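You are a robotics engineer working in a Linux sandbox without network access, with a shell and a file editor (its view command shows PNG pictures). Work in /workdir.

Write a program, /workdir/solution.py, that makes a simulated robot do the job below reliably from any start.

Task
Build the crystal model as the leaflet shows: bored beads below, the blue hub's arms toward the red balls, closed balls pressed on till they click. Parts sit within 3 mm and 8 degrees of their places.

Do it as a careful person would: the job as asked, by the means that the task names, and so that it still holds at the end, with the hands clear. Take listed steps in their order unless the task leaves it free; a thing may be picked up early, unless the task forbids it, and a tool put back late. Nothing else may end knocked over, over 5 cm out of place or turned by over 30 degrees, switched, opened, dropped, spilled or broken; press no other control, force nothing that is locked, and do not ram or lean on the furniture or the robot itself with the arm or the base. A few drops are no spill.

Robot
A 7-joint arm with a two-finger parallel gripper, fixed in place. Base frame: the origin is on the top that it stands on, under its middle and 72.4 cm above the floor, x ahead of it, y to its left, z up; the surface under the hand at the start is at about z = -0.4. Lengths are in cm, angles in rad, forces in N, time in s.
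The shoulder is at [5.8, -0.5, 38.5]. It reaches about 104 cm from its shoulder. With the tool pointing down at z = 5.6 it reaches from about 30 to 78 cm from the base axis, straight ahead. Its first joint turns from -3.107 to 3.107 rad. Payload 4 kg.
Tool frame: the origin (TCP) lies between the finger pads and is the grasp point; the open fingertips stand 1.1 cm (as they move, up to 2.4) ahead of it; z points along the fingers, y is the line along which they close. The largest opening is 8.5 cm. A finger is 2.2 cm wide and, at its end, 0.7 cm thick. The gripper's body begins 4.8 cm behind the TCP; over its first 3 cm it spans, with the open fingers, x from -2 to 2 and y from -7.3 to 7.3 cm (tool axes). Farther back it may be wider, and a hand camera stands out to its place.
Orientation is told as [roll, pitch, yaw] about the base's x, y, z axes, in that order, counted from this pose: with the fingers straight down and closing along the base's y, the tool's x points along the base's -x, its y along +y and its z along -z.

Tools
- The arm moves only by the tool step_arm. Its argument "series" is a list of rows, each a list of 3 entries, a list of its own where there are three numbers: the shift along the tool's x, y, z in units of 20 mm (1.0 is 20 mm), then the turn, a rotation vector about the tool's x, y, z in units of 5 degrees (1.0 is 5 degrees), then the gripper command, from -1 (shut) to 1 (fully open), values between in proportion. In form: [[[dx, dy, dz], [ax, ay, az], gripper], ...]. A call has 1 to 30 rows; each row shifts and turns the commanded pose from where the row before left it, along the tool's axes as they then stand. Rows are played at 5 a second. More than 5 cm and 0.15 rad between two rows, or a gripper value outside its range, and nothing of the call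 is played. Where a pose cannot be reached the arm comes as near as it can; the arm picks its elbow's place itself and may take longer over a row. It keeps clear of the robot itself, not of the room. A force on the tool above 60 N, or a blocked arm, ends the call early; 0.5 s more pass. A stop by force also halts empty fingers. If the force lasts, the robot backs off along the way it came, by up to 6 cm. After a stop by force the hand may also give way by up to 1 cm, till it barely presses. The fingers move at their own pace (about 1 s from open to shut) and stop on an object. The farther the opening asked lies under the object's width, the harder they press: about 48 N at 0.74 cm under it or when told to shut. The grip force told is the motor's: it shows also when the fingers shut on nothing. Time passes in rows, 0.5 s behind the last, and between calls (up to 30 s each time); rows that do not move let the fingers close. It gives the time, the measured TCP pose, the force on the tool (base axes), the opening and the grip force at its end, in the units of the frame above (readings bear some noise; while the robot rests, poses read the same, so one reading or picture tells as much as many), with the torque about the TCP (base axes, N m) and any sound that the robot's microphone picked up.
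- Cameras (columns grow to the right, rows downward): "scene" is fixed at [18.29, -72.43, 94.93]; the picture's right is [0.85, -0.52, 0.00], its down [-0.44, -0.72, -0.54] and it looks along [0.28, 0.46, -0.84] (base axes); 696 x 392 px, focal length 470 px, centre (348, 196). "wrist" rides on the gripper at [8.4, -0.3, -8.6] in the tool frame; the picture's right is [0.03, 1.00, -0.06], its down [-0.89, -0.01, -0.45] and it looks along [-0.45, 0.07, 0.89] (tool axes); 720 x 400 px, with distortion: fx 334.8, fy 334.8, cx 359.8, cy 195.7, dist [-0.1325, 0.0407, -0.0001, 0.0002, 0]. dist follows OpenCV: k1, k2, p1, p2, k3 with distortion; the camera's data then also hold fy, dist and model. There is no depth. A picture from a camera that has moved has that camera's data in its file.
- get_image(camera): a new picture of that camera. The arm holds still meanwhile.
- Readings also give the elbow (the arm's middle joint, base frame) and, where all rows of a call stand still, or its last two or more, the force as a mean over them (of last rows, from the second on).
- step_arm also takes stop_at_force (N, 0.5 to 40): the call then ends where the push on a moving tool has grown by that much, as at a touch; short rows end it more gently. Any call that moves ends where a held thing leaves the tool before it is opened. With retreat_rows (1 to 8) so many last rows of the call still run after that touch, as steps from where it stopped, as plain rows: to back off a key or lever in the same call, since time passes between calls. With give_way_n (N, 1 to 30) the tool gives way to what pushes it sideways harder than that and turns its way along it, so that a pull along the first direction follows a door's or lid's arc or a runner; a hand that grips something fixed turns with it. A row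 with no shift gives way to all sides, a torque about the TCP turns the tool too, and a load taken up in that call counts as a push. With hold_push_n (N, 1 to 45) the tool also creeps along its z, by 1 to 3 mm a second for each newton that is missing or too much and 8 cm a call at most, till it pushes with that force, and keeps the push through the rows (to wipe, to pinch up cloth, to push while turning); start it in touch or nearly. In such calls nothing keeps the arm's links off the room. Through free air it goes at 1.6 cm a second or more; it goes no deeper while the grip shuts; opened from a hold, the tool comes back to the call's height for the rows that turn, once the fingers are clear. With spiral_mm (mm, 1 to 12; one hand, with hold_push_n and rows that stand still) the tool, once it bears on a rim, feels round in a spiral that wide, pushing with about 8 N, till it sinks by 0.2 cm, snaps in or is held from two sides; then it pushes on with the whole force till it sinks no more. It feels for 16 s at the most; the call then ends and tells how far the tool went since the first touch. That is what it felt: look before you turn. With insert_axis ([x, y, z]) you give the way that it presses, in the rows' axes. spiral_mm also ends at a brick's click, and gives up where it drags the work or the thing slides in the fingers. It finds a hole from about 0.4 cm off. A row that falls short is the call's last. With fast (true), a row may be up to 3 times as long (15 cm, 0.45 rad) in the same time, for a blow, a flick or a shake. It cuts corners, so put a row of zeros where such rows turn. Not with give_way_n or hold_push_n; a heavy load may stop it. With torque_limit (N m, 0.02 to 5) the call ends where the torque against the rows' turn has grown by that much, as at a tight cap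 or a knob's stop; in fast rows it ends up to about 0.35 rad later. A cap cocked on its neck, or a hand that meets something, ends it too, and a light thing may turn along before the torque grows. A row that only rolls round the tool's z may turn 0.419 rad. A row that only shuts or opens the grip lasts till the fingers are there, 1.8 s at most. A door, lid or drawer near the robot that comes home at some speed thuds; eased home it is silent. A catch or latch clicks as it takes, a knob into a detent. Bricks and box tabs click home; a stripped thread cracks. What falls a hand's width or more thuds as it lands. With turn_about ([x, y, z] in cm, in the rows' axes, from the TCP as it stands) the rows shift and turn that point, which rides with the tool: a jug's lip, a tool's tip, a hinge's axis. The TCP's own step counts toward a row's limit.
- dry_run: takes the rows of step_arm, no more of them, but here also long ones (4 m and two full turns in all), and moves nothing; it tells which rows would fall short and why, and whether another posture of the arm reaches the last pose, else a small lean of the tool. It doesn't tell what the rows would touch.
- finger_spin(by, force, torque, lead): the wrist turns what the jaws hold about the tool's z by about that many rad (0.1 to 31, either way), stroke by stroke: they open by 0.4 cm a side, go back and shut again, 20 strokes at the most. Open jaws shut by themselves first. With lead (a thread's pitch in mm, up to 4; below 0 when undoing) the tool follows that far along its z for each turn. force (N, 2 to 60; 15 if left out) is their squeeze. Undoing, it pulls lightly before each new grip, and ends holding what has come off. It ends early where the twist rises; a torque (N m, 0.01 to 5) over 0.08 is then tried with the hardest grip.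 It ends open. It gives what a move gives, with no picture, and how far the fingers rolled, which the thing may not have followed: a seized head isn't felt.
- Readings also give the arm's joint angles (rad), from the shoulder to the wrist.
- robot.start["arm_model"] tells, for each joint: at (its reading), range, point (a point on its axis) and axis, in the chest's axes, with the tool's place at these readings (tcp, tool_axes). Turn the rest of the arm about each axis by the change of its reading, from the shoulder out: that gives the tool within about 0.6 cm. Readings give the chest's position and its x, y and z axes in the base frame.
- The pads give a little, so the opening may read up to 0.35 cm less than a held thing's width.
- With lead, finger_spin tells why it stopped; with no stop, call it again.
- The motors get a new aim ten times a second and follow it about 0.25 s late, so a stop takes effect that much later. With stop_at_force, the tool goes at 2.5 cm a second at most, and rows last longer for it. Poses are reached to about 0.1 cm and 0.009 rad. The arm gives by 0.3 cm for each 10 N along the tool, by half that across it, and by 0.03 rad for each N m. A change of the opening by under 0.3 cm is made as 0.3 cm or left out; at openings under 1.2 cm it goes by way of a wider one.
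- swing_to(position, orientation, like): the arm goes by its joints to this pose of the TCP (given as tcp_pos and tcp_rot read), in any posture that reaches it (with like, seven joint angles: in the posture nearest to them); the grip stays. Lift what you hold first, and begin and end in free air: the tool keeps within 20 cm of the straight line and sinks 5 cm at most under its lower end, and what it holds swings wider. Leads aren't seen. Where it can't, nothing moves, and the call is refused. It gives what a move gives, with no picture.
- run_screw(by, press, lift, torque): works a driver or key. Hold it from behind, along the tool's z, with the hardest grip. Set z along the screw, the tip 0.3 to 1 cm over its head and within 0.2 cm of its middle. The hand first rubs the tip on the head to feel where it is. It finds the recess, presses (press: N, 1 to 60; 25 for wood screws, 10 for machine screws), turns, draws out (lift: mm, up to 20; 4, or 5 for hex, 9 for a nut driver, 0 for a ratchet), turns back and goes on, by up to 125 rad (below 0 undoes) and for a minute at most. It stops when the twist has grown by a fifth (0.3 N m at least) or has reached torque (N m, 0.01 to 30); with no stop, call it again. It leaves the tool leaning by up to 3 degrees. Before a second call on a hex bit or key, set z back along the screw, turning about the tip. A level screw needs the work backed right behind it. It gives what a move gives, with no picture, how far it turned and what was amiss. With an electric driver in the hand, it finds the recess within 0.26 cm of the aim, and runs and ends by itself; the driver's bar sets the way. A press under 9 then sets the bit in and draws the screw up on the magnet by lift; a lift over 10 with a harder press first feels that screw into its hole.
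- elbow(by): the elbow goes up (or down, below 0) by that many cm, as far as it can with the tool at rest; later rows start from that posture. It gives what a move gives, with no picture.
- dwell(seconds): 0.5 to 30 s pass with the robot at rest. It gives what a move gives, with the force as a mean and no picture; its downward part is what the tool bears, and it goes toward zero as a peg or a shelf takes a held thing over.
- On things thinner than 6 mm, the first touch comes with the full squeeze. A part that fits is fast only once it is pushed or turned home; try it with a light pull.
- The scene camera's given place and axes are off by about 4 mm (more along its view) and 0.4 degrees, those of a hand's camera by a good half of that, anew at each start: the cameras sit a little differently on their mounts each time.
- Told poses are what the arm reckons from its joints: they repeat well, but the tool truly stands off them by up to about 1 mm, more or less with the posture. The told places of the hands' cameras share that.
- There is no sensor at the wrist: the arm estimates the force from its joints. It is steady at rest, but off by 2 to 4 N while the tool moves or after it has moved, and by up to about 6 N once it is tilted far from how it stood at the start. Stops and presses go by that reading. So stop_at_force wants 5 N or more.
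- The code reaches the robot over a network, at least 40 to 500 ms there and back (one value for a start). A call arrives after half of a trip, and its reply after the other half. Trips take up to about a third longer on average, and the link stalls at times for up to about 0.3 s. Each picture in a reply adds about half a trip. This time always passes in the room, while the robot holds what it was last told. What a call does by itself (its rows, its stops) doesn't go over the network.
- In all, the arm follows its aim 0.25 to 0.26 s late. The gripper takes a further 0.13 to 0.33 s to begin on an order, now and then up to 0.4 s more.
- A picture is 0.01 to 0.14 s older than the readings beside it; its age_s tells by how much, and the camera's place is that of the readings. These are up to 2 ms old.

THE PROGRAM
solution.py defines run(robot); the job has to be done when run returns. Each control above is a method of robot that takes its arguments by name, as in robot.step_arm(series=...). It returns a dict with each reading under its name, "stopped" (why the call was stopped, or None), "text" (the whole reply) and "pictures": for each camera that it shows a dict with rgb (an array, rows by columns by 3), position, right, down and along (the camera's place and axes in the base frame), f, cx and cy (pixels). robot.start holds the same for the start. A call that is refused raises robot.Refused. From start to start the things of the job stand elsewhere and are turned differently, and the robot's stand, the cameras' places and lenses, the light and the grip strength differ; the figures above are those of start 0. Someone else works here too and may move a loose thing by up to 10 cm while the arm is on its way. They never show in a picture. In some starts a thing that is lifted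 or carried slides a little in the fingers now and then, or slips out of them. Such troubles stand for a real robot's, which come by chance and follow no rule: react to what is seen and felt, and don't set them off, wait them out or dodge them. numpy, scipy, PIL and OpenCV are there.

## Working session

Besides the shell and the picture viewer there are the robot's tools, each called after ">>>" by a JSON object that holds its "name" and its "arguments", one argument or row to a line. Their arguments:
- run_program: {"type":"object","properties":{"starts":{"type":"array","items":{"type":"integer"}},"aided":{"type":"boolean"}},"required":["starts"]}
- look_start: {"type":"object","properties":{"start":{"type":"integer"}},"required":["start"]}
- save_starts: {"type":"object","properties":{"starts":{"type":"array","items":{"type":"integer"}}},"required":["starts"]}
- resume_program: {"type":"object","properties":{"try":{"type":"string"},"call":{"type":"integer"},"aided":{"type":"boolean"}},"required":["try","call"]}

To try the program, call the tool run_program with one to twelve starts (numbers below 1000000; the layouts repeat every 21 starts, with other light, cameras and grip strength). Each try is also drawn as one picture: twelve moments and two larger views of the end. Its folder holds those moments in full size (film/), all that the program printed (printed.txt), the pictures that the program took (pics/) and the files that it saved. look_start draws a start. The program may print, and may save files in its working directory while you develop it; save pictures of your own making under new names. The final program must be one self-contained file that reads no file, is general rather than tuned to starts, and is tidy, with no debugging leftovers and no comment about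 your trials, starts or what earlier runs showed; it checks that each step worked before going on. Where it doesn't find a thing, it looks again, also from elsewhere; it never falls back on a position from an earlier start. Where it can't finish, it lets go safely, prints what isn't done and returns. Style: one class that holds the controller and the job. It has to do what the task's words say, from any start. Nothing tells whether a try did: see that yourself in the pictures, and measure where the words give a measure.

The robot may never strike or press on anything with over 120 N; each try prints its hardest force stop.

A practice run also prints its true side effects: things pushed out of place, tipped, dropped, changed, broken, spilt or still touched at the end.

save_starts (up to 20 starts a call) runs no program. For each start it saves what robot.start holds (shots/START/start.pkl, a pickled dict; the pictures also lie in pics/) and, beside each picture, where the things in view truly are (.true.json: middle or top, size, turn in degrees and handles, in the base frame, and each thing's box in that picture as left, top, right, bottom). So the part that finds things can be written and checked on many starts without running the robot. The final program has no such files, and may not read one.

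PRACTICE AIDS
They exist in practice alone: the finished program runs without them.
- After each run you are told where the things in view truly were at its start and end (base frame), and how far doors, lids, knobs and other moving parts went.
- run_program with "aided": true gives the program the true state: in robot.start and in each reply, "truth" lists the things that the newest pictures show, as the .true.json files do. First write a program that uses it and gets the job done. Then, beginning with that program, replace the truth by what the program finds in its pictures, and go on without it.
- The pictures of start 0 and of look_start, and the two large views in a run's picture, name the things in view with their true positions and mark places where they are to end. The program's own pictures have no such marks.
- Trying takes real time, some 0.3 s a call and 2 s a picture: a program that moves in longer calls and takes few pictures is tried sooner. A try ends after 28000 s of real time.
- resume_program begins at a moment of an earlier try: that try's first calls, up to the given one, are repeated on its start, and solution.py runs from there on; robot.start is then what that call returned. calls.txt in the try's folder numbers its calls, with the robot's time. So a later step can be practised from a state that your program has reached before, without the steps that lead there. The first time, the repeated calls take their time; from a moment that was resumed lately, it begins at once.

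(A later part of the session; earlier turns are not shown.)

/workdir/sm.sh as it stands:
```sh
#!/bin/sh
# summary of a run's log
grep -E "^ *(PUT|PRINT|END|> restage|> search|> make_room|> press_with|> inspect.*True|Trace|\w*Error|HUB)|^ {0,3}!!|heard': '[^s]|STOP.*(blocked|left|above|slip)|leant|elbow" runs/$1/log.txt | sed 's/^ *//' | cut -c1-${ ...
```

```bash
cd /workdir && sed -n 1,430p src/e_builder.py
```

```text
# ---------------------------------------------------------------- the job

class CrystalBuilder:
    """The controller and the job. A step that fails raises RuntimeError and is tried anew."""

    def __init__(self, robot):
        self.robot, self.reading = robot, robot.start
        self.aim, self.arrival, self.gap, self.clicked = self.pose(), None, FULL_GAP, False
        pictures, (position, frame) = robot.start["pictures"], self.aim
        self.gains = {name: [white_gains(picture)] for name, picture in pictures.items()}
        self.camera = (pictures["wrist"]["position"] - position) @ frame
        self.sight = np.asarray(pictures["wrist"]["along"]) @ frame
        self.mount, self.view, self.setbacks = np.zeros(7), None, 0
        self.table, self.base, self.leaflet, self.boards, self.walls = 0.0, None, None, [], []
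        self.parts, self.built, self.spots, self.used_spots = [], [], None, []
        self.held, self.picked_with = None, TOOL_DOWN

    # ------------------------------------------------------------ moving

    def pose(self):
        frame = Rotation.from_euler("xyz", self.reading["tcp_rot"]).as_matrix() @ TOOL_DOWN
        return np.array(self.reading["tcp_pos"], float), frame

    def rows(self, poses):
        rows, (here, facing) = [], self.aim
        for position, frame in poses:
            shift, twist = (position - here) @ facing, np.degrees(turn_vector(facing.T @ frame))
            rows.append([(shift / 2).tolist(), (twist / 5).tolist(), 2 * self.gap / FULL_GAP - 1])
            here, facing = position, frame
        return rows

    def follow(self, path, **options):
        """Plays a path and tells whether it ran to its end. The aim tracks the commanded pose."""
        poses = list(zip(*path))
        for first in range(0, len(poses), 30):
            chunk = poses[first:first + 30]
            self.reading, self.view = self.robot.step_arm(series=self.rows(chunk), **options), None
            (goal, facing), (position, frame) = chunk[-1], self.pose()
            twist, stopped = turn_vector(frame @ facing.T), bool(self.reading["stopped"])
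            if stopped:
                way = unit(goal - self.aim[0])
                goal = goal + way * ((position - goal) @ way)
            trust = 1.0 if norm(position - goal) > 0.8 or norm(twist) > 0.05 else 0.25
            self.aim = goal + trust * (position - goal), turn(trust * twist) @ facing
            self.clicked |= any(sound in str(self.reading.get("heard")) for sound in ("snap", "click"))
            self.check_load()
            if stopped:
                return False
        return True

    def move(self, position, frame=None, stride=2.5, **options):
        goal = position, self.aim[1] if frame is None else frame
        return self.follow(straight_path(self.aim, goal, stride), **options)

    def grip(self, gap):
        self.gap = float(min(gap, FULL_GAP))
        self.move(*self.aim)

    def rise(self, height=HIGH + 6):
        """Straight up to this height, or out of the model."""
        self.move(self.aim[0] * LEVEL + max(self.aim[0][2], self.table + height) * UP)

    def raise_elbow(self):
        """The elbow drifts sideways as the hand turns; this puts it back on top, where the plans have it."""
        drift = SHOULDER + wrist_and_elbow(*self.aim)[1] - self.reading["elbow"]
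        if norm(drift) > 6.5:
            self.reading = self.robot.elbow(by=float(np.clip(drift[2] + 2, 2, 30)))

    def route(self, goal):
        """Paths that lead to the goal clear of everything, no higher than they must be; or None."""
        for height in (0, 10, 15, 20, 24, 28, 32, 36, 42):
            start, end = ((p + max(self.table + height - p[2], 0) * UP, f) for p, f in (self.aim, goal))
            sweep = sweeping_path(start, end, 1.5)
            easy = reachable(*sweep, slack=0.25)
            least = 2.2 if height < LEAFLET_LENGTH else np.minimum(2.2, self.gaps(*start) - 1)
            if not easy[np.argmax(easy):].all() or np.any(self.gaps(*sweep) < least):
                continue
            if all(self.gaps(*straight_path(low, high, 1.0)).min() > min(self.gaps(*low).min() - 0.3, 0.3)
                   for low, high in ((self.aim, start), (goal, end))):
                rise, sink = ([straight_path(a, b, 3.0)] if norm(a[0] - b[0]) > 0 else []
                              for a, b in ((self.aim, start), (end, goal)))
                return rise + [sweeping_path(start, end, ROW_SHIFT)] + sink
        return None

    def travel(self, goal, onward=()):
        """Goes to the goal if there is a way, and if the arm can go on from there through more poses."""
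        paths = self.route(goal)
        if paths is None:
            return False
        self.raise_elbow()
        poses = [pose for path in paths for pose in list(zip(*path))[::-len(path[0]) // 8][::-1]]
        if self.robot.dry_run(series=self.rows(poses + list(onward))).get("would fall short"):
            return False
        self.arrival = None
        for positions, frames in paths:
            for leg in np.array_split(np.arange(len(positions)), len(positions) // 10 + 1):
                if not self.follow((positions[leg], frames[leg])):
                    raise RuntimeError("the arm was stopped on its way")
                self.raise_elbow()
        self.arrival = goal
        return True

    def carry_low(self, goal):
        """Goes toward the goal at a small height while the way is free: a part that slips there bounces less."""
        height = max(self.aim[0][2], self.table + 10) * UP
        positions, frames = sweeping_path(*((p * LEVEL + height, f) for p, f in (self.aim, goal)), 1.5)
        free = reachable(positions, frames, slack=0.2) & (self.gaps(positions, frames).min(axis=1) > 2.4)
        last = np.argmin(free) - 1
        if last > 3:
            self.travel((positions[last], frames[last]))

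    def unwind(self):
        """Rises over the leaflet's height and turns the last joint back from the end of its range."""
        self.rise(LEAFLET_LENGTH + 3)
        wound = self.reading["joint angles"][6]
        self.move(self.aim[0], turn((np.clip(wound, -1.5, 1.5) - wound) * UP) @ self.aim[1])

    # ------------------------------------------------------------ the room

    def place_of(self, rod, height):
        return placed(self.base, [(*rod, height)])[0]

    def blocks(self, without=None):
        """Everything the hand has to keep clear of."""
        blocks, arm = list(ROBOT_STAND), self.arm_spheres(*self.aim)
        for way, distance in self.walls:
            distance = max(distance, max(arm[:, :3] @ way + arm[:, 3]) + 3)
            blocks.append(upright_block(way * (distance + 50), 200, half=(50, 200), yaw=bearing(way)))
        if self.base is None:
            return blocks + [upright_block(-50 * UP, 49 + LEAFLET_LENGTH * np.sin(LEAFLET_SLOPE), half=(200, 200))]
        for board in self.boards:
            blocks.append(upright_block(board[:3], BOARD_TOP, np.add(BOARD_HALF, 0.25), yaw=board[3]))
            blocks += [upright_block(foot, 3.1, rounding=0.4) for foot in placed(board, [(*p, 0) for p in PEGS])]
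        if self.leaflet:
            foot, half_width = self.leaflet
            frame = turn(foot[3] * UP) @ turn([LEAFLET_SLOPE, 0, 0])
            half = np.array([half_width, LEAFLET_LENGTH / 2, 9.0])
            blocks.append((foot[:3] + frame @ (half * [0, 1, -1]), frame, half, 0.8))
        blocks.append(upright_block(self.base[:3], PLATE_TOP, (PLATE_HALF + 0.1,) * 2, yaw=self.base[3]))
        # Where a ball has rolled up against something, that thing can't reach any farther.
        balls = np.reshape([(*p.centre, RADIUS[p.colour]) for p in self.parts if len(p.sightings) > 1], (-1, 4))
        blocks = [(*block[:3], block[3] + gaps_to([block], balls, limit=0.0).min(initial=0)) for block in blocks]
        blocks.append(upright_block((self.table - 50) * UP, 50, half=(200, 200)))
        for rod, tip in TIP.items():
            blocks.append(upright_block(self.place_of(rod, 0), tip - 0.2, rounding=ROD_RADIUS))
        for colour, rod, height in self.built:
            blocks += ball_blocks(part_spheres(colour, self.place_of(rod, height), turn(self.base[3] * UP)))
        for part in self.parts:
            if part is not without:
                blocks += ball_blocks(part_spheres(part.colour, part.centre, part.frame))
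        return blocks

    def arm_spheres(self, positions, frames, gap=None):
        """Hand and forearm at these poses: the hand as it is now, or empty and opened to a gap."""
        spheres = hand_spheres(self.reading["finger_gap"] if gap is None else gap, self.camera)
        if self.held and gap is None:
            spheres = np.vstack([spheres, part_spheres(self.held.colour, self.held.centre, self.held.frame)])
        wrist, elbow = wrist_and_elbow(positions, frames)
        forearm = np.linspace(np.insert(SHOULDER + wrist, 3, 5.5, -1), np.insert(SHOULDER + elbow, 3, 8.5, -1), 7)
        return np.concatenate([carried(spheres, positions, frames), np.moveaxis(forearm, 0, -2)], axis=-2)

    def gaps(self, positions, frames, gap=None, without=None):
        return gaps_to(self.blocks(without), self.arm_spheres(positions, frames, gap))

    def in_line_of_sight(self, eyes, target, without=None, thinnest=1.1):
        way = eyes - target
        steps = np.minimum(np.arange(3.0, 45.0, 1.0)[:, None], norm(way, axis=-1)[..., None, None])
        spheres = np.insert(target + steps * unit(way)[..., None, :], 3, 0.0, axis=-1)
        solid = [block for block in self.blocks(without) if block[3] + block[2].min() > thinnest / 2]
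        return gaps_to(solid, spheres, limit=1.0).min(axis=-1) > 0.5

    # ------------------------------------------------------------ looking

    def picture(self, camera="wrist"):
        picture = self.robot.get_image(camera=camera)["pictures"][camera]
        if self.spots is None:
            self.gains[camera].append(white_gains(picture))
        view = make_view(picture, np.median(self.gains[camera], axis=0))
        if camera == "wrist":
            correct_mount(view, self.mount)
            hide(view, carried(hand_spheres(self.reading["finger_gap"], self.camera), *self.pose()))
        return view

    def look(self):
        self.view = self.picture()
        if self.base is not None:
            self.notice(self.view)
        return self.view

    def look_at(self, target, side, slant, distance):
        """Takes a picture from about this side (a bearing) and slant from above; None if there is no way."""
        side, frames = side + 0.4 * np.sin(2 * self.setbacks), np.tile(VIEW_FRAMES, (3, 1, 1))
        distances = distance * np.repeat([1.0, 1.25, 1.6], len(VIEW_FRAMES))
        eyes = target - distances[:, None] * (frames @ self.sight)
        positions = eyes - frames @ self.camera
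        costs = (angle(eyes - target, np.cos(slant) * UP + np.sin(slant) * heading(side))
                 + 0.2 * angle(frames[..., 2], -UP) + 0.6 * distances / distance
                 + 0.04 * np.abs(spin_of(positions, frames) - spin_of(*self.aim)))
        costs[~reachable(positions, frames)] = np.inf
        if self.gap < FULL_GAP and not self.held and self.gaps(*self.aim, FULL_GAP).min() > 1:
            self.grip(FULL_GAP)
        choices = (k for k in roomiest(costs, lambda k: self.gaps(positions[k], frames[k]), 2.6)
                   if self.base is None or self.in_line_of_sight(eyes[k], target))
        if any(self.travel((positions[k], frames[k])) for k in islice(choices, 0, 24, 3)):
            return self.look()
        return None

    def loose_sightings(self, view, rim):
        """Balls in the picture whose sizes fit their lying on the table or a board."""
        sightings = [seen for colour in RADIUS for seen in find_spheres(view, colour)]
        return [seen for seen in sightings if seen.rim > (0.3 if seen.colour == "blue" else rim)
                and abs(seen.centre[2] - self.table - 3) < 2.2 + 0.06 * seen.distance]

    def notice(self, view):
        """Brings the list of loose parts up to date with a picture."""
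        sightings = self.loose_sightings(view, 0.4)
        threaded = [(colour, rod, height) for colour, _, rod, height in PLACES if height == LOW] + self.built
        seated = [(colour, self.place_of(rod, height)) for colour, rod, height in threaded]
        unmatched = list(seated)
        for part in list(self.parts):
            near = [s for s in sightings if s.colour == part.colour and miss(s, part.centre) < 1.2]
            if near:
                seen = min(near, key=lambda s: miss(s, part.centre))
                sightings = [s for s in sightings if s is not seen]
                add_sighting(part, seen)
                if any(norm(part.centre - place) < 1.2 for _, place in seated):
                    self.forget(part)
            elif self.has_gone(view, part):
                self.forget(part)
            else:
                unmatched.append((part.colour, part.centre))
        for seen in (s for s in sightings if self.wanted(s.colour)):
            known = any(colour == seen.colour and norm(np.cross(centre - seen.centre, seen.ray)) < 1.2
                        for colour, centre in unmatched)
            if not known and seen.distance < 60 and self.in_line_of_sight(view.position, seen.centre):
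                self.parts.append(new_part(seen.colour, seen.centre, rolled=self.spots is not None))
                add_sighting(self.parts[-1], seen)
        for first, second in combinations(self.parts, 2):
            if first.colour == second.colour and norm(first.centre - second.centre) < 2.0:
                self.forget(min(first, second, key=lambda part: (part.seen_from is view.position, len(part.sightings))))

    def wanted(self, colour):
        return sum(place[0] == colour for place in PLACES[len(self.built):])

    def forget(self, part):
        self.parts = [other for other in self.parts if other is not part]

    def has_gone(self, view, part):
        disc = part.centre + 0.7 * circle(unit(part.centre - view.position), 8)
        return (norm(part.centre - view.position) < 60 and in_sight(view, disc).all()
                and sample(view.masks[part.colour], project(view, disc)).mean() < 0.2
                and self.in_line_of_sight(view.position, part.centre, part, thinnest=0.0))

    def scene_spots(self):
        """Rough places of the balls that the fixed camera shows."""
        view = self.picture("scene")
        return [at_height(view, seen.ray, self.table + 2) for seen in self.loose_sightings(view, 0.55)]

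    def sweep(self, spots, turned):
        """Pictures of the whole strip that these spots lie in, each from another side."""
        middle, along = strip_of(spots)
        reach = (spots - middle) @ along
        stations = np.linspace(reach.min() + 2, reach.max() - 2, 7)
        for station, side, slant in zip(stations, (3.1, 4.4, 5.5, 1.2, 2.4, 4.2, 3.1), (0.5, 0.7, 0.2) * 3):
            view = self.look_at(middle + station * along, bearing(along) + side + turned, slant, 42)
            if view:
                yield view

    def survey(self):
        """Calibrates the hand camera and finds the table, the base, the boards, the leaflet and the parts."""
        self.unwind()
        views = []
        for turned in (0.0, 1.0, -1.0):
            spots = np.array(self.scene_spots())
            if len(spots) < 5:
                spots = 50 * heading(np.array([-1.0, 0.0, 1.0]) + 0.5 * turned)
            else:
                self.walls = walls_round(spots)
            views += self.sweep(spots, turned)
            balls = self.calibrate_camera(views)
            if not balls:
                continue
            base, self.leaflet = find_base(views, self.table), find_leaflet(views, self.table)
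            self.boards = find_boards(views, self.table, spots_among(balls, self.table))
            if base is not None and (turned < 0 or self.leaflet and len(self.boards) == 2):
                break
        else:
            raise RuntimeError("the base was not found")
        self.base = base
        self.list_parts(views)
        # Only close views from all round tell a shift of the camera from a turn.
        ball = max(balls, key=lambda b: min(norm(b - base[:3]), 25) - abs(norm(b - SHOULDER * LEVEL) - 48))
        views += filter(None, [self.look_at(ball, bearing(ball) + side, 0.55, 19) for side in AROUND])
        self.calibrate_camera(views)
        for pose in self.boards + [self.base]:
            pose[2] = self.table
        places = self.list_parts(views)
        self.spots, self.walls = spots_among([*places, SHOULDER], self.table), walls_round(places, self.boards)

    def list_parts(self, views):
        """Begins the list of loose parts anew; gives the places of those that several views show."""
        self.parts = []
        for view in views:
            self.notice(view)
        return np.array([part.centre for part in self.parts if len(part.sightings) > 1])

    def calibrate_camera(self, views):
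        """Makes the views agree on the balls, finds the table under them and gives their places."""
        groups = self.agreed_balls(views)
        if len(groups) < 5:
            return []
        self.mount = calibrate(groups)
        for view in views:
            correct_mount(view, self.mount)
        groups = self.agreed_balls(views)
        self.table = table_height(groups)
        return [centre_of(group) for group in groups]

    def agreed_balls(self, views):
        sightings = [s for view in views for s in self.loose_sightings(view, 0.65) if s.colour != "blue"]
        return [group for group in group_sightings(sightings) if len(group) > 1]

    def search(self, colour):
        """Looks for parts that are not on the list: where the fixed camera shows one, then everywhere."""
        def count():
            return sum(part.colour == colour for part in self.parts)

        known = count()
        for spot in self.scene_spots():
            if all(norm(spot - part.centre) > 3.5 for part in self.parts):
                self.look_at(spot, bearing(-spot), 0.3, 30)
        for turned in (0.0, 1.5):
            if count() <= known:
                any(count() > known for _ in self.sweep(self.spots, turned))
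        return count() > known

    def inspect(self, part, for_hole=False):
        """Looks at a part from several sides, till it is well placed and, from low down, shows a hole."""
        side = bearing(part.centre - SHOULDER)
        around = [(turned, 1.25 if for_hole else 0.6) for turned in np.roll(AROUND, -1)]
        for turned, slant in [(0.0, 0.5)] * for_hole + around:
            self.look_at(part.centre, side + turned, slant, 21)
            if not any(other is part for other in self.parts):
                raise RuntimeError("a part is not where it was")
            if well_seen(part) and (part.hole is not None or not for_hole):
                break
        part.examined |= for_hole
        if not well_seen(part):
            self.forget(part)
            raise RuntimeError("a part does not show well enough")

    def measure_leaflet(self):
        """Looks at the whole leaflet, if it is only roughly known, so that the hand may go nearer to it."""
        if self.leaflet and self.leaflet[1] > LEAFLET_WIDTH / 2 + 0.8:
            foot = self.leaflet[0]
            middle = placed(foot, [turn([LEAFLET_SLOPE, 0, 0])[:, 1] * LEAFLET_LENGTH / 2])[0]
            sides = foot[3] - np.pi / 2 + np.array([-0.6, -0.2, 0.2, 0.6])
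            views = list(filter(None, [self.look_at(middle, side, 0.7, 40) for side in sides]))
            leaflet = find_leaflet(views, self.table)
            if leaflet and leaflet[1] < LEAFLET_WIDTH / 2 + 3:
                self.leaflet = trim_leaflet(views, *leaflet)

    def track_base(self, view):
        """Fits the base anew, since it slides easily, and tells whether it is about where it was."""
        pose, share = fit_base([view], self.base, self.built)
        if share < max(0.5 - 0.04 * self.setbacks, 0.3) or norm(pose[:3] - self.base[:3]) > 1:
            return False
        self.base = np.r_[pose[:2], 0.7 * self.base[2] + 0.3 * pose[2], pose[3]]
        return True

    def find_base_again(self):
        old, self.base = self.base, None
        try:
            views = [self.look_at(old[:3], bearing(old) + side, 0.4, 44) for side in (-1.5, 0.0, 1.5)]
        finally:
            self.base = old
        pose = find_base([view for view in views if view], self.table) if any(views) else None
        if pose is not None:
            self.base = np.r_[pose[:3], old[3] + wrap(pose[3] - old[3], np.pi / 2)]

    def check_base(self, view):
        if not self.track_base(view):
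            self.find_base_again()
            raise RuntimeError("the base has moved")

    # ------------------------------------------------------------ handling parts

    def check_load(self):
        if self.held and self.reading["finger_gap"] < grip_width(self.held.colour) - 0.7:
            opening, self.held = grip_width(self.held.colour) + RELEASE, None
            self.grip(opening)
            raise RuntimeError("a part slipped out of the fingers")

    def measure_load(self, view):
        """Sees where the held part sits in the fingers now."""
        (position, frame), held = self.pose(), self.held
        expected = position + frame @ held.centre
        seen = sphere_near(view, held.colour, expected)
        if seen is None:
            seen = min(find_spheres(view, held.colour), key=lambda s: norm(s.centre - expected), default=None)
        if seen is None or norm(seen.centre - expected) > 3:
            return
        if held.colour != "blue":
            held.centre = (seen.centre - position) @ frame
            return
        # The hub slides along its sleeve, which shows only from the side.
        sleeve, shift = np.cross([frame @ held.frame[:, 2], seen.centre - expected], seen.ray)
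        if norm(sleeve) > 0.35 and abs(shift @ sleeve) > 0.4 * sleeve @ sleeve:
            held.centre = held.centre + held.frame[:, 2] * (shift @ sleeve) / (sleeve @ sleeve)

    def grasps(self, part, frames, slack=0.0, then=np.eye(3)):
        """Yields grasps (position, frame), best first, that stay clear of the table when turned afterwards."""
        target, width, off_flats = part.centre, grip_width(part.colour), np.zeros(len(frames))
        if part.colour == "blue":
            frames = frames[np.abs(frames[:, 2, 1]) < 0.01]
            off_flats = np.abs(wrap(bearing(frames[..., 1]) - SLEEVE_FLAT, np.pi / 4))
            frames, target = part.frame @ frames, target + SLEEVE_GRIP * part.frame[:, 2]
        lifts, setbacks = np.repeat(GRIP_SHIFTS, len(frames), axis=0).T
        frames, off_flats = np.tile(frames, (len(GRIP_SHIFTS), 1, 1)), np.tile(off_flats, len(GRIP_SHIFTS))
        positions = target + lifts[:, None] * UP - (GRIP_DEPTH + setbacks[:, None]) * frames[..., 2]
        costs = (angle(frames[..., 2], -UP) ** 2 + angle(frames[..., 2] @ then.T, -UP) ** 2 + off_flats
                 + 2 * (lifts + setbacks) + 1.5 * np.abs(frames[:, 2, 1]) + 0.03 * np.abs(spin_of(positions, frames)))
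        costs += sum(2 * (angle(frames[..., 0], frame[:, 0]) < 0.9) for frame in part.balked)
        hand = hand_spheres(width, self.camera)
        lowest = np.min((then @ frames)[:, 2] @ hand[:, :3].T - hand[:, 3], axis=1)
        lowest += (positions - part.centre) @ then[2] + resting_height(part.colour)
        costs[~reachable(positions, frames, slack) | (lowest < 0.03)] = np.inf
```

```bash
cd /workdir && sed -n 430,850p src/e_builder.py
```

```text
        def room(k):
            return np.hstack([self.gaps(positions[k], frames[k], width + OPENING),
                              self.gaps(positions[k], frames[k], width, part)[:, :len(hand)]])

        for k in roomiest(costs, room, CLEARANCE - slack):
            _, low, back = approach(positions[k], frames[k])
            way, others = straight_path(low, back, 1.0), self.blocks(part)
            load = part_spheres(part.colour, (part.centre - positions[k]) @ frames[k], frames[k].T @ part.frame)
            at_rest = gaps_to(others, carried(load, positions[k], frames[k])).min()
            if (self.gaps(*way, width + OPENING).min() > CLEARANCE + 0.05 - slack and reachable(*back, max(slack, 0.1))
                    and gaps_to(others, carried(load, *way)).min() > min(at_rest, 0) - 0.1):
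                yield positions[k], frames[k]

    def pick(self, part, grasps):
        """Takes the part with the first grasp that the arm can get to; tells whether there was one."""
        width, planned, blank = grip_width(part.colour), part.centre, part.hole is None
        for position, frame in islice(grasps, 8):
            poses = approach(position, frame)
            if self.travel(poses[2], poses[1::-1]):
                break
        else:
            return False
        view = self.look()
        if part.seen_from is not view.position or norm(part.centre - planned) > 0.35:
            part.balked.append(frame)
            raise RuntimeError("a part is not where it was")
        if blank and part.hole is not None:
            raise RuntimeError("a part does not lie as it seemed to")
        (position, _), (low, _), (back, _) = approach(position + part.centre - planned, frame)
        self.grip(width + OPENING)
        if not (self.move(low, stop_at_force=9) and self.move(position, stop_at_force=9)):
            if norm(self.pose()[0] - position) > 0.3:
                part.balked.append(frame)
                self.move(back)
                raise RuntimeError("the fingers met something")
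        self.grip(0.0)
        if abs(self.reading["finger_gap"] - width) > 0.5:
            self.grip(width + OPENING)
            self.move(back)
            raise RuntimeError("the fingers missed the part")
        self.forget(part)
        self.held, self.picked_with = in_hand(part, *self.pose()), frame
        self.move(low)
        self.move(back)
        return True

    def set_downs(self, held, frame, part=None):
        """Yields tool poses, turned only about the vertical, that set a held part where it is easy to take again."""
        def room(spots, height):
            return gaps_to(self.blocks(part), np.insert(spots + height * UP, 3, 0.0, axis=1), limit=height) / height

        def hand_room(k):
            return np.hstack([self.gaps(positions[k] + 0.6 * UP, frames[k], gap, part),
                              self.gaps(next_positions[k], next_frames[k], gap, part)])

        gap = grip_width(held.colour) + OPENING
        hand = carried(hand_spheres(gap, self.camera), -frame @ held.centre, frame)
        height = max(resting_height(held.colour), *(hand[:, 3] - hand[:, 2]))
        spots = self.spots[room(self.spots, height + 1.5) > 0.99]
        frames = np.tile(turn(np.radians(np.arange(0, 360, 20))[:, None] * UP) @ frame, (len(spots), 1, 1))
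        spots = np.repeat(spots, 18, axis=0)
        middles = spots + height * UP
        positions = middles - frames @ held.centre
        tops = frames @ held.frame[:, 2] * LEVEL
        next_frames = turn(0.6 * np.cross(UP, tops)) @ turn(bearing(tops)[:, None] * UP) @ TOOL_DOWN
        next_positions = middles + UP - GRIP_DEPTH * next_frames[..., 2]
        costs = (np.abs(norm((spots - SHOULDER) * LEVEL, axis=1) - 48) / 22) ** 4
        costs += 0.03 * np.abs(spin_of(positions, frames))
        costs[~reachable(positions, frames, slack=-0.1) | (costs > 1)] = np.inf
        costs += 2 * ~reachable(next_positions, next_frames, slack=-0.1)
        costs += 0.3 * sum(norm(middles - used, axis=1) < 6 for used in self.used_spots)
        costs += norm(spots - self.aim[0], axis=1) / 150 - room(spots, 16.0) - 2 * room(spots, 5.0)
        # A ball that gets away rolls on as the fingers point, and that should not be over the table's open side.
        inward = self.walls[-1][0]
        costs += 2 * np.exp((min(self.spots @ inward) - spots @ inward) / 8)
        costs -= (spots + 15 * frames[..., 2]) @ inward / 40
        for k in roomiest(costs, hand_room, 0.5):
            _, low, back = approach(positions[k], frames[k])
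            if self.gaps(*straight_path(low, back, 1.0), gap, part).min() > 1:
                yield positions[k], frames[k]

    def put_down(self, frame):
        """Sets the held part on a free spot, with the tool leaning as this frame does."""
        held = self.held
        for position, frame in islice(self.set_downs(held, frame), 12):
            poses = approach(position, frame)
            if self.travel(poses[2], poses[1::-1]):
                break
        else:
            raise RuntimeError("there is no room to set the part down")
        planned = held.centre
        self.measure_load(self.look())
        (position, _), (low, _), (back, _) = approach(position + frame @ (planned - held.centre), frame)
        self.move(low, stop_at_force=9)
        self.move(position - 0.3 * UP, stride=0.15, stop_at_force=5)
        position, frame = self.pose()
        self.held = None
        self.parts.append(moved_part(held, position + frame @ held.centre, frame @ held.frame))
        self.used_spots.append(self.parts[-1].centre)
        self.grip(grip_width(held.colour) + OPENING)
        self.move(low)
        self.move(back)
        self.look()

    def restage(self, part, slack=0.0):
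        """Moves a part to a free spot within easy reach, turned toward upright; tells whether it could."""
        frames = ALL_GRASPS if slack else EASY_GRASPS
        if not any(self.grasps(part, frames, slack)):
            return False
        needed = shortest_turn(part.frame[:, 2], UP)
        tilts = [0.0] + [tilt for tilt in STEADY_TILTS if tilt < norm(needed) - 0.3 and part.colour != "blue"]
        for tilt in dict.fromkeys(tilts + [norm(needed)]):
            then = turn(needed - tilt * unit(needed))
            grasps = (grasp for grasp in islice(self.grasps(part, frames, slack, then), 30)
                      if any(self.set_downs(in_hand(part, *grasp), then @ grasp[1], part)))
            if self.pick(part, grasps):
                self.held.rolled |= bool(norm(needed) > 0)
                self.put_down(then @ self.pose()[1])
                return True
        return False

    def make_room(self, part):
        """Moves away a neighbour, if it is the neighbours that keep the hand from a part; tells whether it did."""
        self.inspect(part)
        parts, self.parts = self.parts, [part]
        hemmed_in, self.parts = any(self.grasps(part, EASY_GRASPS)), parts
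        for other in sorted(parts, key=lambda p: norm(p.centre - part.centre))[1:4]:
            if hemmed_in and norm(other.centre - part.centre) < 16:
                self.inspect(other)
                other.frame = self.stance(other, "hub" if other.colour == "blue" else "bead")
                if self.restage(other):
                    return True
        return False

    def next_part(self, colour, kind):
        """The loose part that is most likely to be of this kind; one that has rolled may hide its bore."""
        def cost(part):
            if kind == "bead":
                unfit = 8 if part.hole is None else 4 * (angle(part.hole, UP) > 0.25)
                unfit = unfit * (0.4 if part.rolled else 1) + 90 * (part.hole is None and part.examined)
            else:
                unfit = 4 * (part.hole is not None)
            return (unfit + 5 * part.doubts + part.failures + (len(part.sightings) < 2)
                    + norm(part.centre - self.base[:3]) / 100)

        parts = [part for part in self.parts if part.colour == colour]
        if min(map(cost, parts), default=99) > (4 if len(parts) < self.wanted(colour) else 90):
            self.search(colour)
        part = min((part for part in self.parts if part.colour == colour), key=cost, default=None)
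        if part is None or cost(part) > 90:
            for part in self.parts:
                part.examined = False
            raise RuntimeError(f"no {colour} {kind} was found")
        return part

    def stance(self, part, kind):
        """The part's frame; its z has to point up for the part to go on a rod."""
        if kind == "hub":
            frame = fit_hub(part.views, part.centre)
            return fit_hub(part.views, part.centre, upright=True) if frame[2, 2] > 0.95 else frame
        if part.hole is not None:
            if kind == "bead":
                bore = part.hole * np.copysign(1, part.hole[2])
                return turn(shortest_turn(UP, bore) * (angle(bore, UP) > 0.25))
            part.doubts = 0
            return turn(shortest_turn(UP, -part.hole))
        if part.frame[2, 2] < 0.93:
            return part.frame
        if part.doubts:
            # It didn't go on and shows no hole, so the hole is askew underneath: roll it over to see.
            return turn(1.75 * heading(bearing(part.centre - SHOULDER) + 2.4 * part.failures))
        return np.eye(3)

    def fetch(self, colour, kind, frames):
        """Ends with an upright part of this kind in the fingers, held with one of these tool frames."""
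        part = None
        for _ in range(20):
            part = part or self.next_part(colour, kind)
            if not well_seen(part):
                self.inspect(part)
            unsure = kind == "bead" or kind == "ball" and (part.doubts or part.rolled)
            if unsure and part.hole is None and not part.examined:
                self.inspect(part, for_hole=True)
            if kind == "bead" and part.hole is None:
                part = None
                continue
            part.failures += 1
            part.frame = self.stance(part, kind)
            if part.frame[2, 2] > 0.999 and self.pick(part, self.grasps(part, frames)):
                return
            if not any(self.restage(part, slack) or self.make_room(part) for slack in SLACKS):
                self.measure_leaflet()
                raise RuntimeError(f"no grasp reaches a {colour} {kind}")
            part = None
        raise RuntimeError(f"no {colour} {kind} could be stood upright")

    # ------------------------------------------------------------ building

    def perches(self, place, frames, offset, openings):
        """Yields tool poses, roomiest first, with a point of the tool high over a place and then at it."""
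        positions = place - frames @ offset
        top = (self.base[2] + HIGH + 3 + (resting_height(self.held.colour) if self.held else 2) - place[2]) * UP
        costs = 0.03 * np.abs(spin_of(positions, frames) - spin_of(*self.aim)) + 8 * angle(frames[..., 2], -UP)
        costs[~(reachable(positions, frames) & reachable(positions + top, frames))] = np.inf

        def room(k):
            return np.min([self.gaps(positions[k] + z * UP, frames[k], gap)
                           for z, gap in product((0, 0.5, 2, 4, 6), openings)], axis=0)

        for k in roomiest(costs, room, 0.15):
            yield (positions[k] + top, frames[k]), (positions[k], frames[k])

    def hover(self, *perch):
        """Brings the hand high over a place between the rods; gives its frame and a picture from there."""
        for high, low in islice(self.perches(*perch), 12):
            if self.held:
                self.carry_low(high)
            if self.travel(high, [low]):
                view = self.look()
                self.check_base(view)
                return high[1], view
        raise RuntimeError("the hand does not fit over the rod")

    def settle(self, position, frame, offset):
        """Moves till the point at this offset from the TCP stands just where it should."""
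        for _ in range(4):
            self.move(position, frame)
            actual, facing = self.pose()
            if norm((actual - position + (facing - frame) @ offset)[:2]) < 0.05:
                return

    def thread(self, kind, rod, height):
        """Slides the held part down its rod, feeling about for the hole if need be."""
        held, width = self.held, grip_width(self.held.colour)
        if kind == "bead":
            height = TIP[rod] - held.centre[2] - THROAT
        yaws = self.base[3] + np.radians(np.arange(0, 360, 90 if kind == "hub" else 3))
        frame, view = self.hover(self.place_of(rod, height), turn(yaws[:, None] * UP) @ held.frame.T,
                                 held.centre, (width, width + RELEASE))
        self.measure_load(view)
        if kind == "hub":
            position, facing = self.pose()
            frame = turn(-np.clip(self.hub_error(view, position + facing @ held.centre), -0.1, 0.1) * UP) @ frame
        touch, ahead = TIP[rod] + resting_height(held.colour), unit(frame[:, 0] * LEVEL)
        for nudge in np.array([0 * ahead, 0 * ahead, ahead, -ahead, frame[:, 1], -frame[:, 1]]) * 0.2:
            foot = self.place_of(rod, 0) + nudge - frame @ held.centre
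            self.settle(foot + (touch + 0.5) * UP, frame, held.centre)
            self.move(foot + (touch - 1.1) * UP, frame, stride=0.2, stop_at_force=6)
            felt, view = self.load_height(), self.picture()
            self.measure_load(view)
            self.check_base(view)
            if self.clicked or max(felt, self.load_height()) < touch - 0.7:
                foot = foot * LEVEL + (self.base[2] - frame[2] @ held.centre) * UP
                any(self.move(foot + height * UP, frame, stop_at_force=7) for _ in range(1 if kind == "ball" else 3))
                return
            self.move(self.aim[0] + (touch + 1 - self.load_height()) * UP)
            self.measure_load(self.picture())
        held.doubts += 1
        raise RuntimeError(f"a {held.colour} {kind} does not go on its rod")

    def load_height(self):
        position, frame = self.pose()
        return position[2] + frame[2] @ self.held.centre - self.base[2]

    def press(self):
        """Pushes straight down, harder and harder, till the ball clicks or the fingers slide; then eases off."""
        (start, frame), level = self.aim, self.pose()[0][2]
        for _ in range(10):
            force = np.array(self.reading["ft_force"], float)
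            if self.clicked or force[2] > 51 or self.pose()[0][2] < level - 0.55:
                break
            goal = self.aim[0] + 0.02 * force * LEVEL - min(0.3, (55 - force[2]) / 35) * UP
            if not self.move(goal):
                break
            # The arm gives under the load, so its readings don't tell where it aims.
            self.aim = goal, frame
        self.move(start)

    def press_with_fingertips(self, colour, rod, height):
        """Clicks home a ball that sits loosely on its rod."""
        frames = tool_frames(YAWS[::2], LEANS, [0])
        frame, _ = self.hover(self.place_of(rod, height + RADIUS[colour] + 0.8), frames, SHUT_TIPS, (0.0,))
        self.grip(0.0)
        top = self.place_of(rod, height + RADIUS[colour]) - frame @ SHUT_TIPS
        self.settle(top + UP, frame, SHUT_TIPS)
        self.move(top - 0.2 * UP, stride=0.2, stop_at_force=6)
        self.press()
        self.rise()
        if not self.clicked:
            raise RuntimeError(f"a {colour} ball does not click")

    def hub_error(self, view, centre):
        """By how much the hub's arms point past the red balls."""
        return wrap(bearing(fit_hub([view], centre, upright=True)[:, 0]) - self.base[3], np.pi / 2)

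    def true_up_hub(self):
        """Turns the hub by its sleeve till its arms point at the side rods."""
        for _ in range(4):
            view = self.view_of_seated("blue", CENTRE, MIDDLE)
            if view is None:
                raise RuntimeError("the hub does not show in its place")
            error = self.hub_error(view, self.place_of(CENTRE, MIDDLE))
            if abs(error) < np.radians(3.5):
                return
            yaws = self.base[3] + error + SLEEVE_FLAT + np.arange(8) * np.pi / 4
            opening, offset = grip_width("blue") + OPENING, GRIP_DEPTH * UP
            frame, _ = self.hover(self.place_of(CENTRE, MIDDLE + SLEEVE_GRIP), turn(yaws[:, None] * UP) @ TOOL_DOWN,
                                  offset, (opening,))
            position = self.place_of(CENTRE, MIDDLE + SLEEVE_GRIP) - frame @ offset
            self.grip(opening)
            self.settle(position + 4 * UP, frame, offset)
            if self.move(position, stop_at_force=7):
                self.grip(grip_width("blue") - 0.2)
                self.move(position, turn(-error * UP) @ frame)
                self.grip(opening)
            self.rise()

    def view_of_seated(self, colour, rod, height):
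        """A picture that shows this part in its place, from here or from another side; or None."""
        view = self.view or self.look()
        for turned in (None, 0.4, -0.4, 2.0, -2.0, 2.75):
            if turned:
                side = self.base[3] + np.arctan2(rod[1], rod[0]) + turned
                view = self.look_at(self.place_of(rod, height), side, 0.7, 24)
            if view and shows_seated(view, colour, self.place_of(rod, height)):
                return view
            if view and not self.track_base(view):
                self.find_base_again()
        return None

    def put_on(self, colour, kind, rod, height):
        """Fetches one part and leaves it on its rod."""
        lowest = {"bead": TIP[rod] - GRIP_DEPTH - THROAT, "hub": height + SLEEVE_GRIP, "ball": height}[kind]
        leans, opening = LEANS[:3] if rod in SIDES else LEANS, grip_width(colour) + RELEASE
        fitting = [lean for lean in leans if any(self.perches(
            self.place_of(rod, lowest), tool_frames(range(0, 360, 4), [lean], [0]), GRIP_DEPTH * UP, [opening]))]
        self.fetch(colour, kind, tool_frames(YAWS, fitting or leans, [0]))
        self.clicked = False
        self.thread(kind, rod, height)
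        if kind == "ball":
            self.press()
        self.held = None
        self.grip(opening)
        self.rise()

    def recover(self):
        """After a failed step: backs out of a tight spot and sets down what is held."""
        if self.arrival and self.route(self.arrival) is None:
            self.move(*self.arrival, stop_at_force=9)
        if self.held:
            self.put_down(self.picked_with)

    def persist(self, step, *arguments):
        """Tries a step till it works, and passes its trouble on if it keeps failing. Setbacks shift the views."""
        for left in reversed(range(TRIES)):
            try:
                self.recover()
                return step(*arguments)
            except (RuntimeError, self.robot.Refused):
                self.setbacks += 1
                if not left:
                    raise

    def add(self, colour, kind, rod, height):
        """Puts a part in its place and sees that it is there; one that slipped may have landed there, too."""
        try:
            self.put_on(colour, kind, rod, height)
        except RuntimeError:
            if self.held or norm((self.aim[0] - self.place_of(rod, 0)) * LEVEL) > 3:
                raise
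        self.built.append((colour, rod, height))
        self.used_spots.clear()
        if not self.persist(self.view_of_seated, colour, rod, height):
            self.built.pop()
            raise RuntimeError(f"a {colour} {kind} did not stay in its place")

    def faults(self):
        """Looks the finished model over and lists what is amiss."""
        faults = []
        for colour, kind, rod, height in PLACES:
            view = self.view_of_seated(colour, rod, height)
            if view is None:
                faults.append(f"the {colour} {kind} on the rod at {rod} does not show in its place")
            elif kind == "hub" and abs(self.hub_error(view, self.place_of(rod, height))) > np.radians(8):
                faults.append("the hub's arms do not point at the red balls")
        return faults

    def build(self):
        try:
            self.persist(self.survey)
            for colour, kind, rod, height in PLACES:
                if (rod, height) in ((SIDES[0], MIDDLE), (CENTRE, HIGH)):
                    self.persist(self.true_up_hub)
                self.persist(self.add, colour, kind, rod, height)
                if kind == "ball" and not self.clicked:
                    self.persist(self.press_with_fingertips, colour, rod, height)
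            self.look_at(self.place_of(CENTRE, MIDDLE), bearing(-self.base[:3]), 0.5, 32)
            faults = self.persist(self.faults)
        except (RuntimeError, self.robot.Refused) as trouble:
            faults = [str(trouble)] + [f"no {colour} {kind} on the rod at {rod}"
                                       for colour, kind, rod, _ in PLACES[len(self.built):]]
        self.withdraw()
        print("Not done: " + "; ".join(faults) if faults else "The model is built.")

    def withdraw(self):
        """Sets down what is still held and leaves the hand open, high above the table."""
        with suppress(RuntimeError, self.robot.Refused):
            self.persist(self.recover)
            if self.travel((self.aim[0] * LEVEL + max(self.aim[0][2], self.table + 30) * UP, self.aim[1])):
                self.grip(FULL_GAP)


def run(robot):
    CrystalBuilder(robot).build()
```

```bash
cd /workdir && cat dev.py; ls runs | tail -20; sed -n 45,75p runs/042_start617/calls.txt | cut -c1-160; cat t43.py; cat br.sh lg.sh
```

```text
"""Development wrapper: logs every call and, when aided, compares with the truth."""
import sys, time, traceback, pickle, builtins, os
import numpy as np
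from numpy.linalg import norm
import core as K
np.set_printoptions(precision=2,suppress=True,linewidth=220)
STD=['stopped','text','clock','tcp_pos','tcp_rot','ft_force','wrist_torque','finger_gap','grasp_force','joint angles','elbow',"joints allow a turn about the tool's z of",'chest position','chest axes','truth','pictures','mean force']
def main(robot,job=None):
    LOG=open('log.txt','w'); depth=[0]; REC=open('rec.pkl','wb'); stack=[]
    def log(*a): print('  '*depth[0],*a,file=LOG,flush=True)
    class R:
        start=robot.start; Refused=robot.Refused; truth=robot.start.get('truth'); n=0
        def step_arm(s,series,**kw):
            o=robot.step_arm(series=series,**kw); s.n+=1
            log('#%d'%s.n,'t%.0f'%o['clock'],len(series),o['tcp_pos'],o['tcp_rot'],'F',o['ft_force'],'g',o['finger_gap'],o['grasp_force'],'q',np.round(o['joint angles'],1) if len(series)>4 and not kw else '',('STOP '+o['stopped'][:110]) if o['stopped'] else '',{k:v for k,v in o.items() if k not in STD} or '')
            return o
        def dry_run(s,series):
            o=robot.dry_run(series=series); s.n+=1
            if 'row' in str(o.get('would fall short')) or s.n<4: log('#%d DRY'%s.n,len(series),{k:v for k,v in o.items() if k not in STD},o['text'][:200])
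            return o
        def get_image(s,camera):
            o=robot.get_image(camera=camera); s.n+=1; s.truth=o.get('truth'); log('#%d img'%s.n,camera)
            pickle.dump(dict(n=s.n,cam=camera,reading={k:v for k,v in b.reading.items() if k not in('pictures','truth')},truth=s.truth,held=b.held and (b.held.colour,b.held.centre,b.held.frame),built=list(b.built),mount=b.mount,base=b.base,table=b.table,gains={k:np.median(v,axis=0) for k,v in b.gains.items()},camera=b.camera,stack=list(stack)),REC); REC.flush()
            return o
        def __getattr__(s,name):
            def f(**kw):
                s.n+=1; o=getattr(robot,name)(**kw); M=K.SHOULDER+K.wrist_and_elbow(*b.aim)[1]; log('#%d'%s.n,name,'%.1f'%kw.get('by',0),'t%.0f'%o['clock'],'dev %.1f -> %.1f'%(norm(M-b.reading['elbow']),norm(M-o['elbow'])),np.subtract(o['tcp_pos'],b.reading['tcp_pos']),o.get('stopped') or '',{k:v for k,v in o.items() if k not in STD} or ''); return o
            return f
    r=R()
    def true(p,word=''):
        th=[t for t in r.truth or [] if word in t['name']]
        if not th: return ''
        t=min(th,key=lambda t:norm(np.array(t['centre'])-p))
        return 'TRUE %s err %s yaw %s tilt %s'%(t['name'],p-t['centre'],t['yaw'],t['tilt'])
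    def show(a):
        if isinstance(a,K.Record):
            if hasattr(a,'sightings'): return '<%s %s n%d hole %s d%d f%d>'%(a.colour,a.centre,len(a.sightings),None if a.hole is None else round(np.degrees(K.angle(a.hole,K.UP))),a.doubts,a.failures)
            return 'view'
        if isinstance(a,np.ndarray): return str(a) if a.size<8 else 'z'+str(a[:,2]) if a.shape==(3,3) else 'arr'
        if isinstance(a,tuple): return '('+','.join(show(x) for x in a)+')'
        if isinstance(a,float): return '%.2f'%a
        return str(a) if isinstance(a,(str,int,tuple,bool,np.bool_,type(None))) else type(a).__name__
    def after(s,name):
        if name=='survey':
            log('mount',s.mount.round(3).tolist(),'table %.2f'%s.table,'base',s.base,'leaflet',s.leaflet,'boards',s.boards,'spots',len(s.spots))
            for p in s.parts: log(show(p))
        if name=='calibrate_camera': log('mount',s.mount[:3],np.degrees(s.mount[3:6]),'%.2f table %.2f'%(s.mount[6],s.table))
        if name=='track_base': log('BASE',s.base[:3],'%.2f'%np.degrees(s.base[3]),true(s.base[:3]+7.2*K.UP,'base'))
        if name in('measure_load','pick') and s.held:
            p,f=s.pose(); log('LOAD',s.held.centre,'lean %.0f'%np.degrees(K.angle(f[:,2],-K.UP)),true(p+f@s.held.centre,s.held.colour))
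        if name=='hub_error': log('HUB',[(t['yaw'],t['tilt']) for t in r.truth or [] if 'hub' in t['name'] or 'base' in t['name']])
        if name=='settle' and s.held:
            p,f=s.pose(); log('AT',p+f@s.held.centre,true(p+f@s.held.centre,s.held.colour))
        if name=='put_down': log('PUT',show(s.parts[-1]),true(s.parts[-1].centre,s.parts[-1].colour))
        if name=='add': c,rod,h=s.built[-1]; log('ADDED',s.built[-1],true(s.place_of(rod,h),c),'cpu %.0f'%time.process_time())
    class B(K.CrystalBuilder): pass
    QUIET='raise_elbow carry_low list_parts wanted __init__ pose rows follow move grip route place_of blocks gaps in_line_of_sight picture look loose_sightings notice has_gone sweep agreed_balls check_load grasps set_downs release_height scene_spots build travel recover arm_spheres forget load_height persist rise put_on'.split()
    def wrap(name,f):
        def g(s,*a,**kw):
            log('>',name,*[show(x) for x in a+tuple(kw.values())]); depth[0]+=1; stack.append(name)
            try: o=f(s,*a,**kw)
            except RuntimeError as e: log('!!',e); raise
            finally: depth[0]-=1; stack.pop()
            if o is not None and name!='look_at' or o is None and name=='look_at': log('<',name,show(o))
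            after(s,name); return o
        return g
    for name,f in vars(K.CrystalBuilder).items():
        if callable(f) and name not in QUIET and not getattr(f,'__code__').co_flags&32: setattr(B,name,wrap(name,f))
    fb=K.fit_base
    def fit_base(*a,**kw):
        o=fb(*a,**kw); log('fit_base d',o[0][:3]-a[1][:3],'%.2f'%np.degrees(o[0][3]-a[1][3]),'share %.2f'%o[1]); return o
    K.fit_base=fit_base
    K.print=lambda *a:(log('PRINT',*a),builtins.print(str(a[0])[:90]))
    b=B(r)
    try: job(b,log,true) if job else b.build()
    except Exception: log(traceback.format_exc()); print(traceback.format_exc()[-160:])
    log('CLOCK',b.reading['clock'])
    log('END built',len(b.built),'cpu %.0f'%time.process_time())
039_start408
039_start506
039_start507
039_start610
040_start408
041_start408
042_start611
042_start612
042_start613
042_start614
042_start615
042_start616
042_start617
042_start618
042_start619
042_start620
042_start621
042_start622
043_start612
043_start617
45 67.9 s get_image
46 68.4 s dry_run
47 70.5 s step_arm
48 72.0 s elbow
49 73.8 s step_arm
50 75.2 s elbow
51 75.5 s get_image
52 75.9 s dry_run
53 77.8 s step_arm
54 79.2 s elbow
55 80.9 s step_arm
56 82.3 s elbow
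57 82.4 s get_image
58 86.2 s dry_run
59 87.2 s step_arm
60 89.2 s step_arm
61 91.1 s step_arm
62 92.4 s step_arm
63 92.5 s get_image
64 93.5 s dry_run
65 94.8 s step_arm
66 97.4 s step_arm
67 99.5 s elbow
68 102.0 s step_arm
69 103.9 s elbow
70 104.0 s get_image
71 104.8 s dry_run
72 106.1 s step_arm
73 106.3 s get_image
74 106.7 s dry_run
75 109.2 s step_arm
from t38 import *
def far():
    for f in sorted(glob.glob('v/mv_*.pkl')):
        b=pickle.load(open(f,'rb'))
        if norm(b.parts[-1].centre)>40: yield f[5:-4],b
for name,b in [*all_cases(),*far()]:
    p=b.parts[-1]; b.parts=[p]; t=time.process_time(); home=b.aim; out=[]
    if name=='617': b.leaflet=(b.leaflet[0],21.8)
    for l in K.SLACKS:
        gs=list(islice(b.grasps(p,G(l),l),8)); n=m=0
        for g in gs:
            back=K.approach(*g)[2]; b.aim=home; b.held=None; b.parts=[p]; b.reading=dict(finger_gap=8.5); a=b.route(back) is not None
            b.aim=back; b.held=K.in_hand(p,*g); b.parts=[]; b.reading=dict(finger_gap=3.2); n+=a; m+=a and b.route(home) is not None
        b.aim=home; b.held=None; b.parts=[p]; out.append((len(gs),n,m))
    print(name,p.centre.round(0),out,'%.0f s'%(time.process_time()-t))
#!/bin/sh
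# br.sh NNN : a very brief summary of all tries of one run
for d in runs/$1_*; do echo "== $(basename $d) tips $(grep -c '> press_with' $d/log.txt) leant $(grep -c leant $d/log.txt) elbow $(grep -c ' elbow ' $d/log.txt) $(grep -hE '^ (END|CLOCK)' $d/log.txt | tr -d '\n')"
sh sm.sh $(basename $d) 130 | grep -vE "elbow|HUB|fingertips|inspect|END|is built" | sed 's/  */ /g; s/err \[[^]]*\]//; s/PUT.*tilt/ ->/; s/PUT <.*/ ->/; s/> restage/R/; s/\[[^]]*\] n[0-9]* //; s/ d0 f[0-9]//' | sed 's/^#.*held thing.*//' | uniq | tr '\n' ';' | cut -c1-${2:-900}; echo; done
#!/bin/sh
# lg.sh RUN FROM TO : the log between two call numbers
awk -v a="$2" -v b="$3" '$1~/^#/{n=substr($1,2)+0} n>=a&&n<=b{print}' runs/$1/log.txt | grep -E '^ *(#|>|<|!!|[A-Z])' | grep -vE '> (measure_load|track_base|settle|stance|next_part|hover|raise_elbow)|< hover|img' | sed 's/^ *//; s/, / /g; s/STOP stopped in/STOP/; s/  */ /g' | uniq | cut -c1-${4:-135}
```

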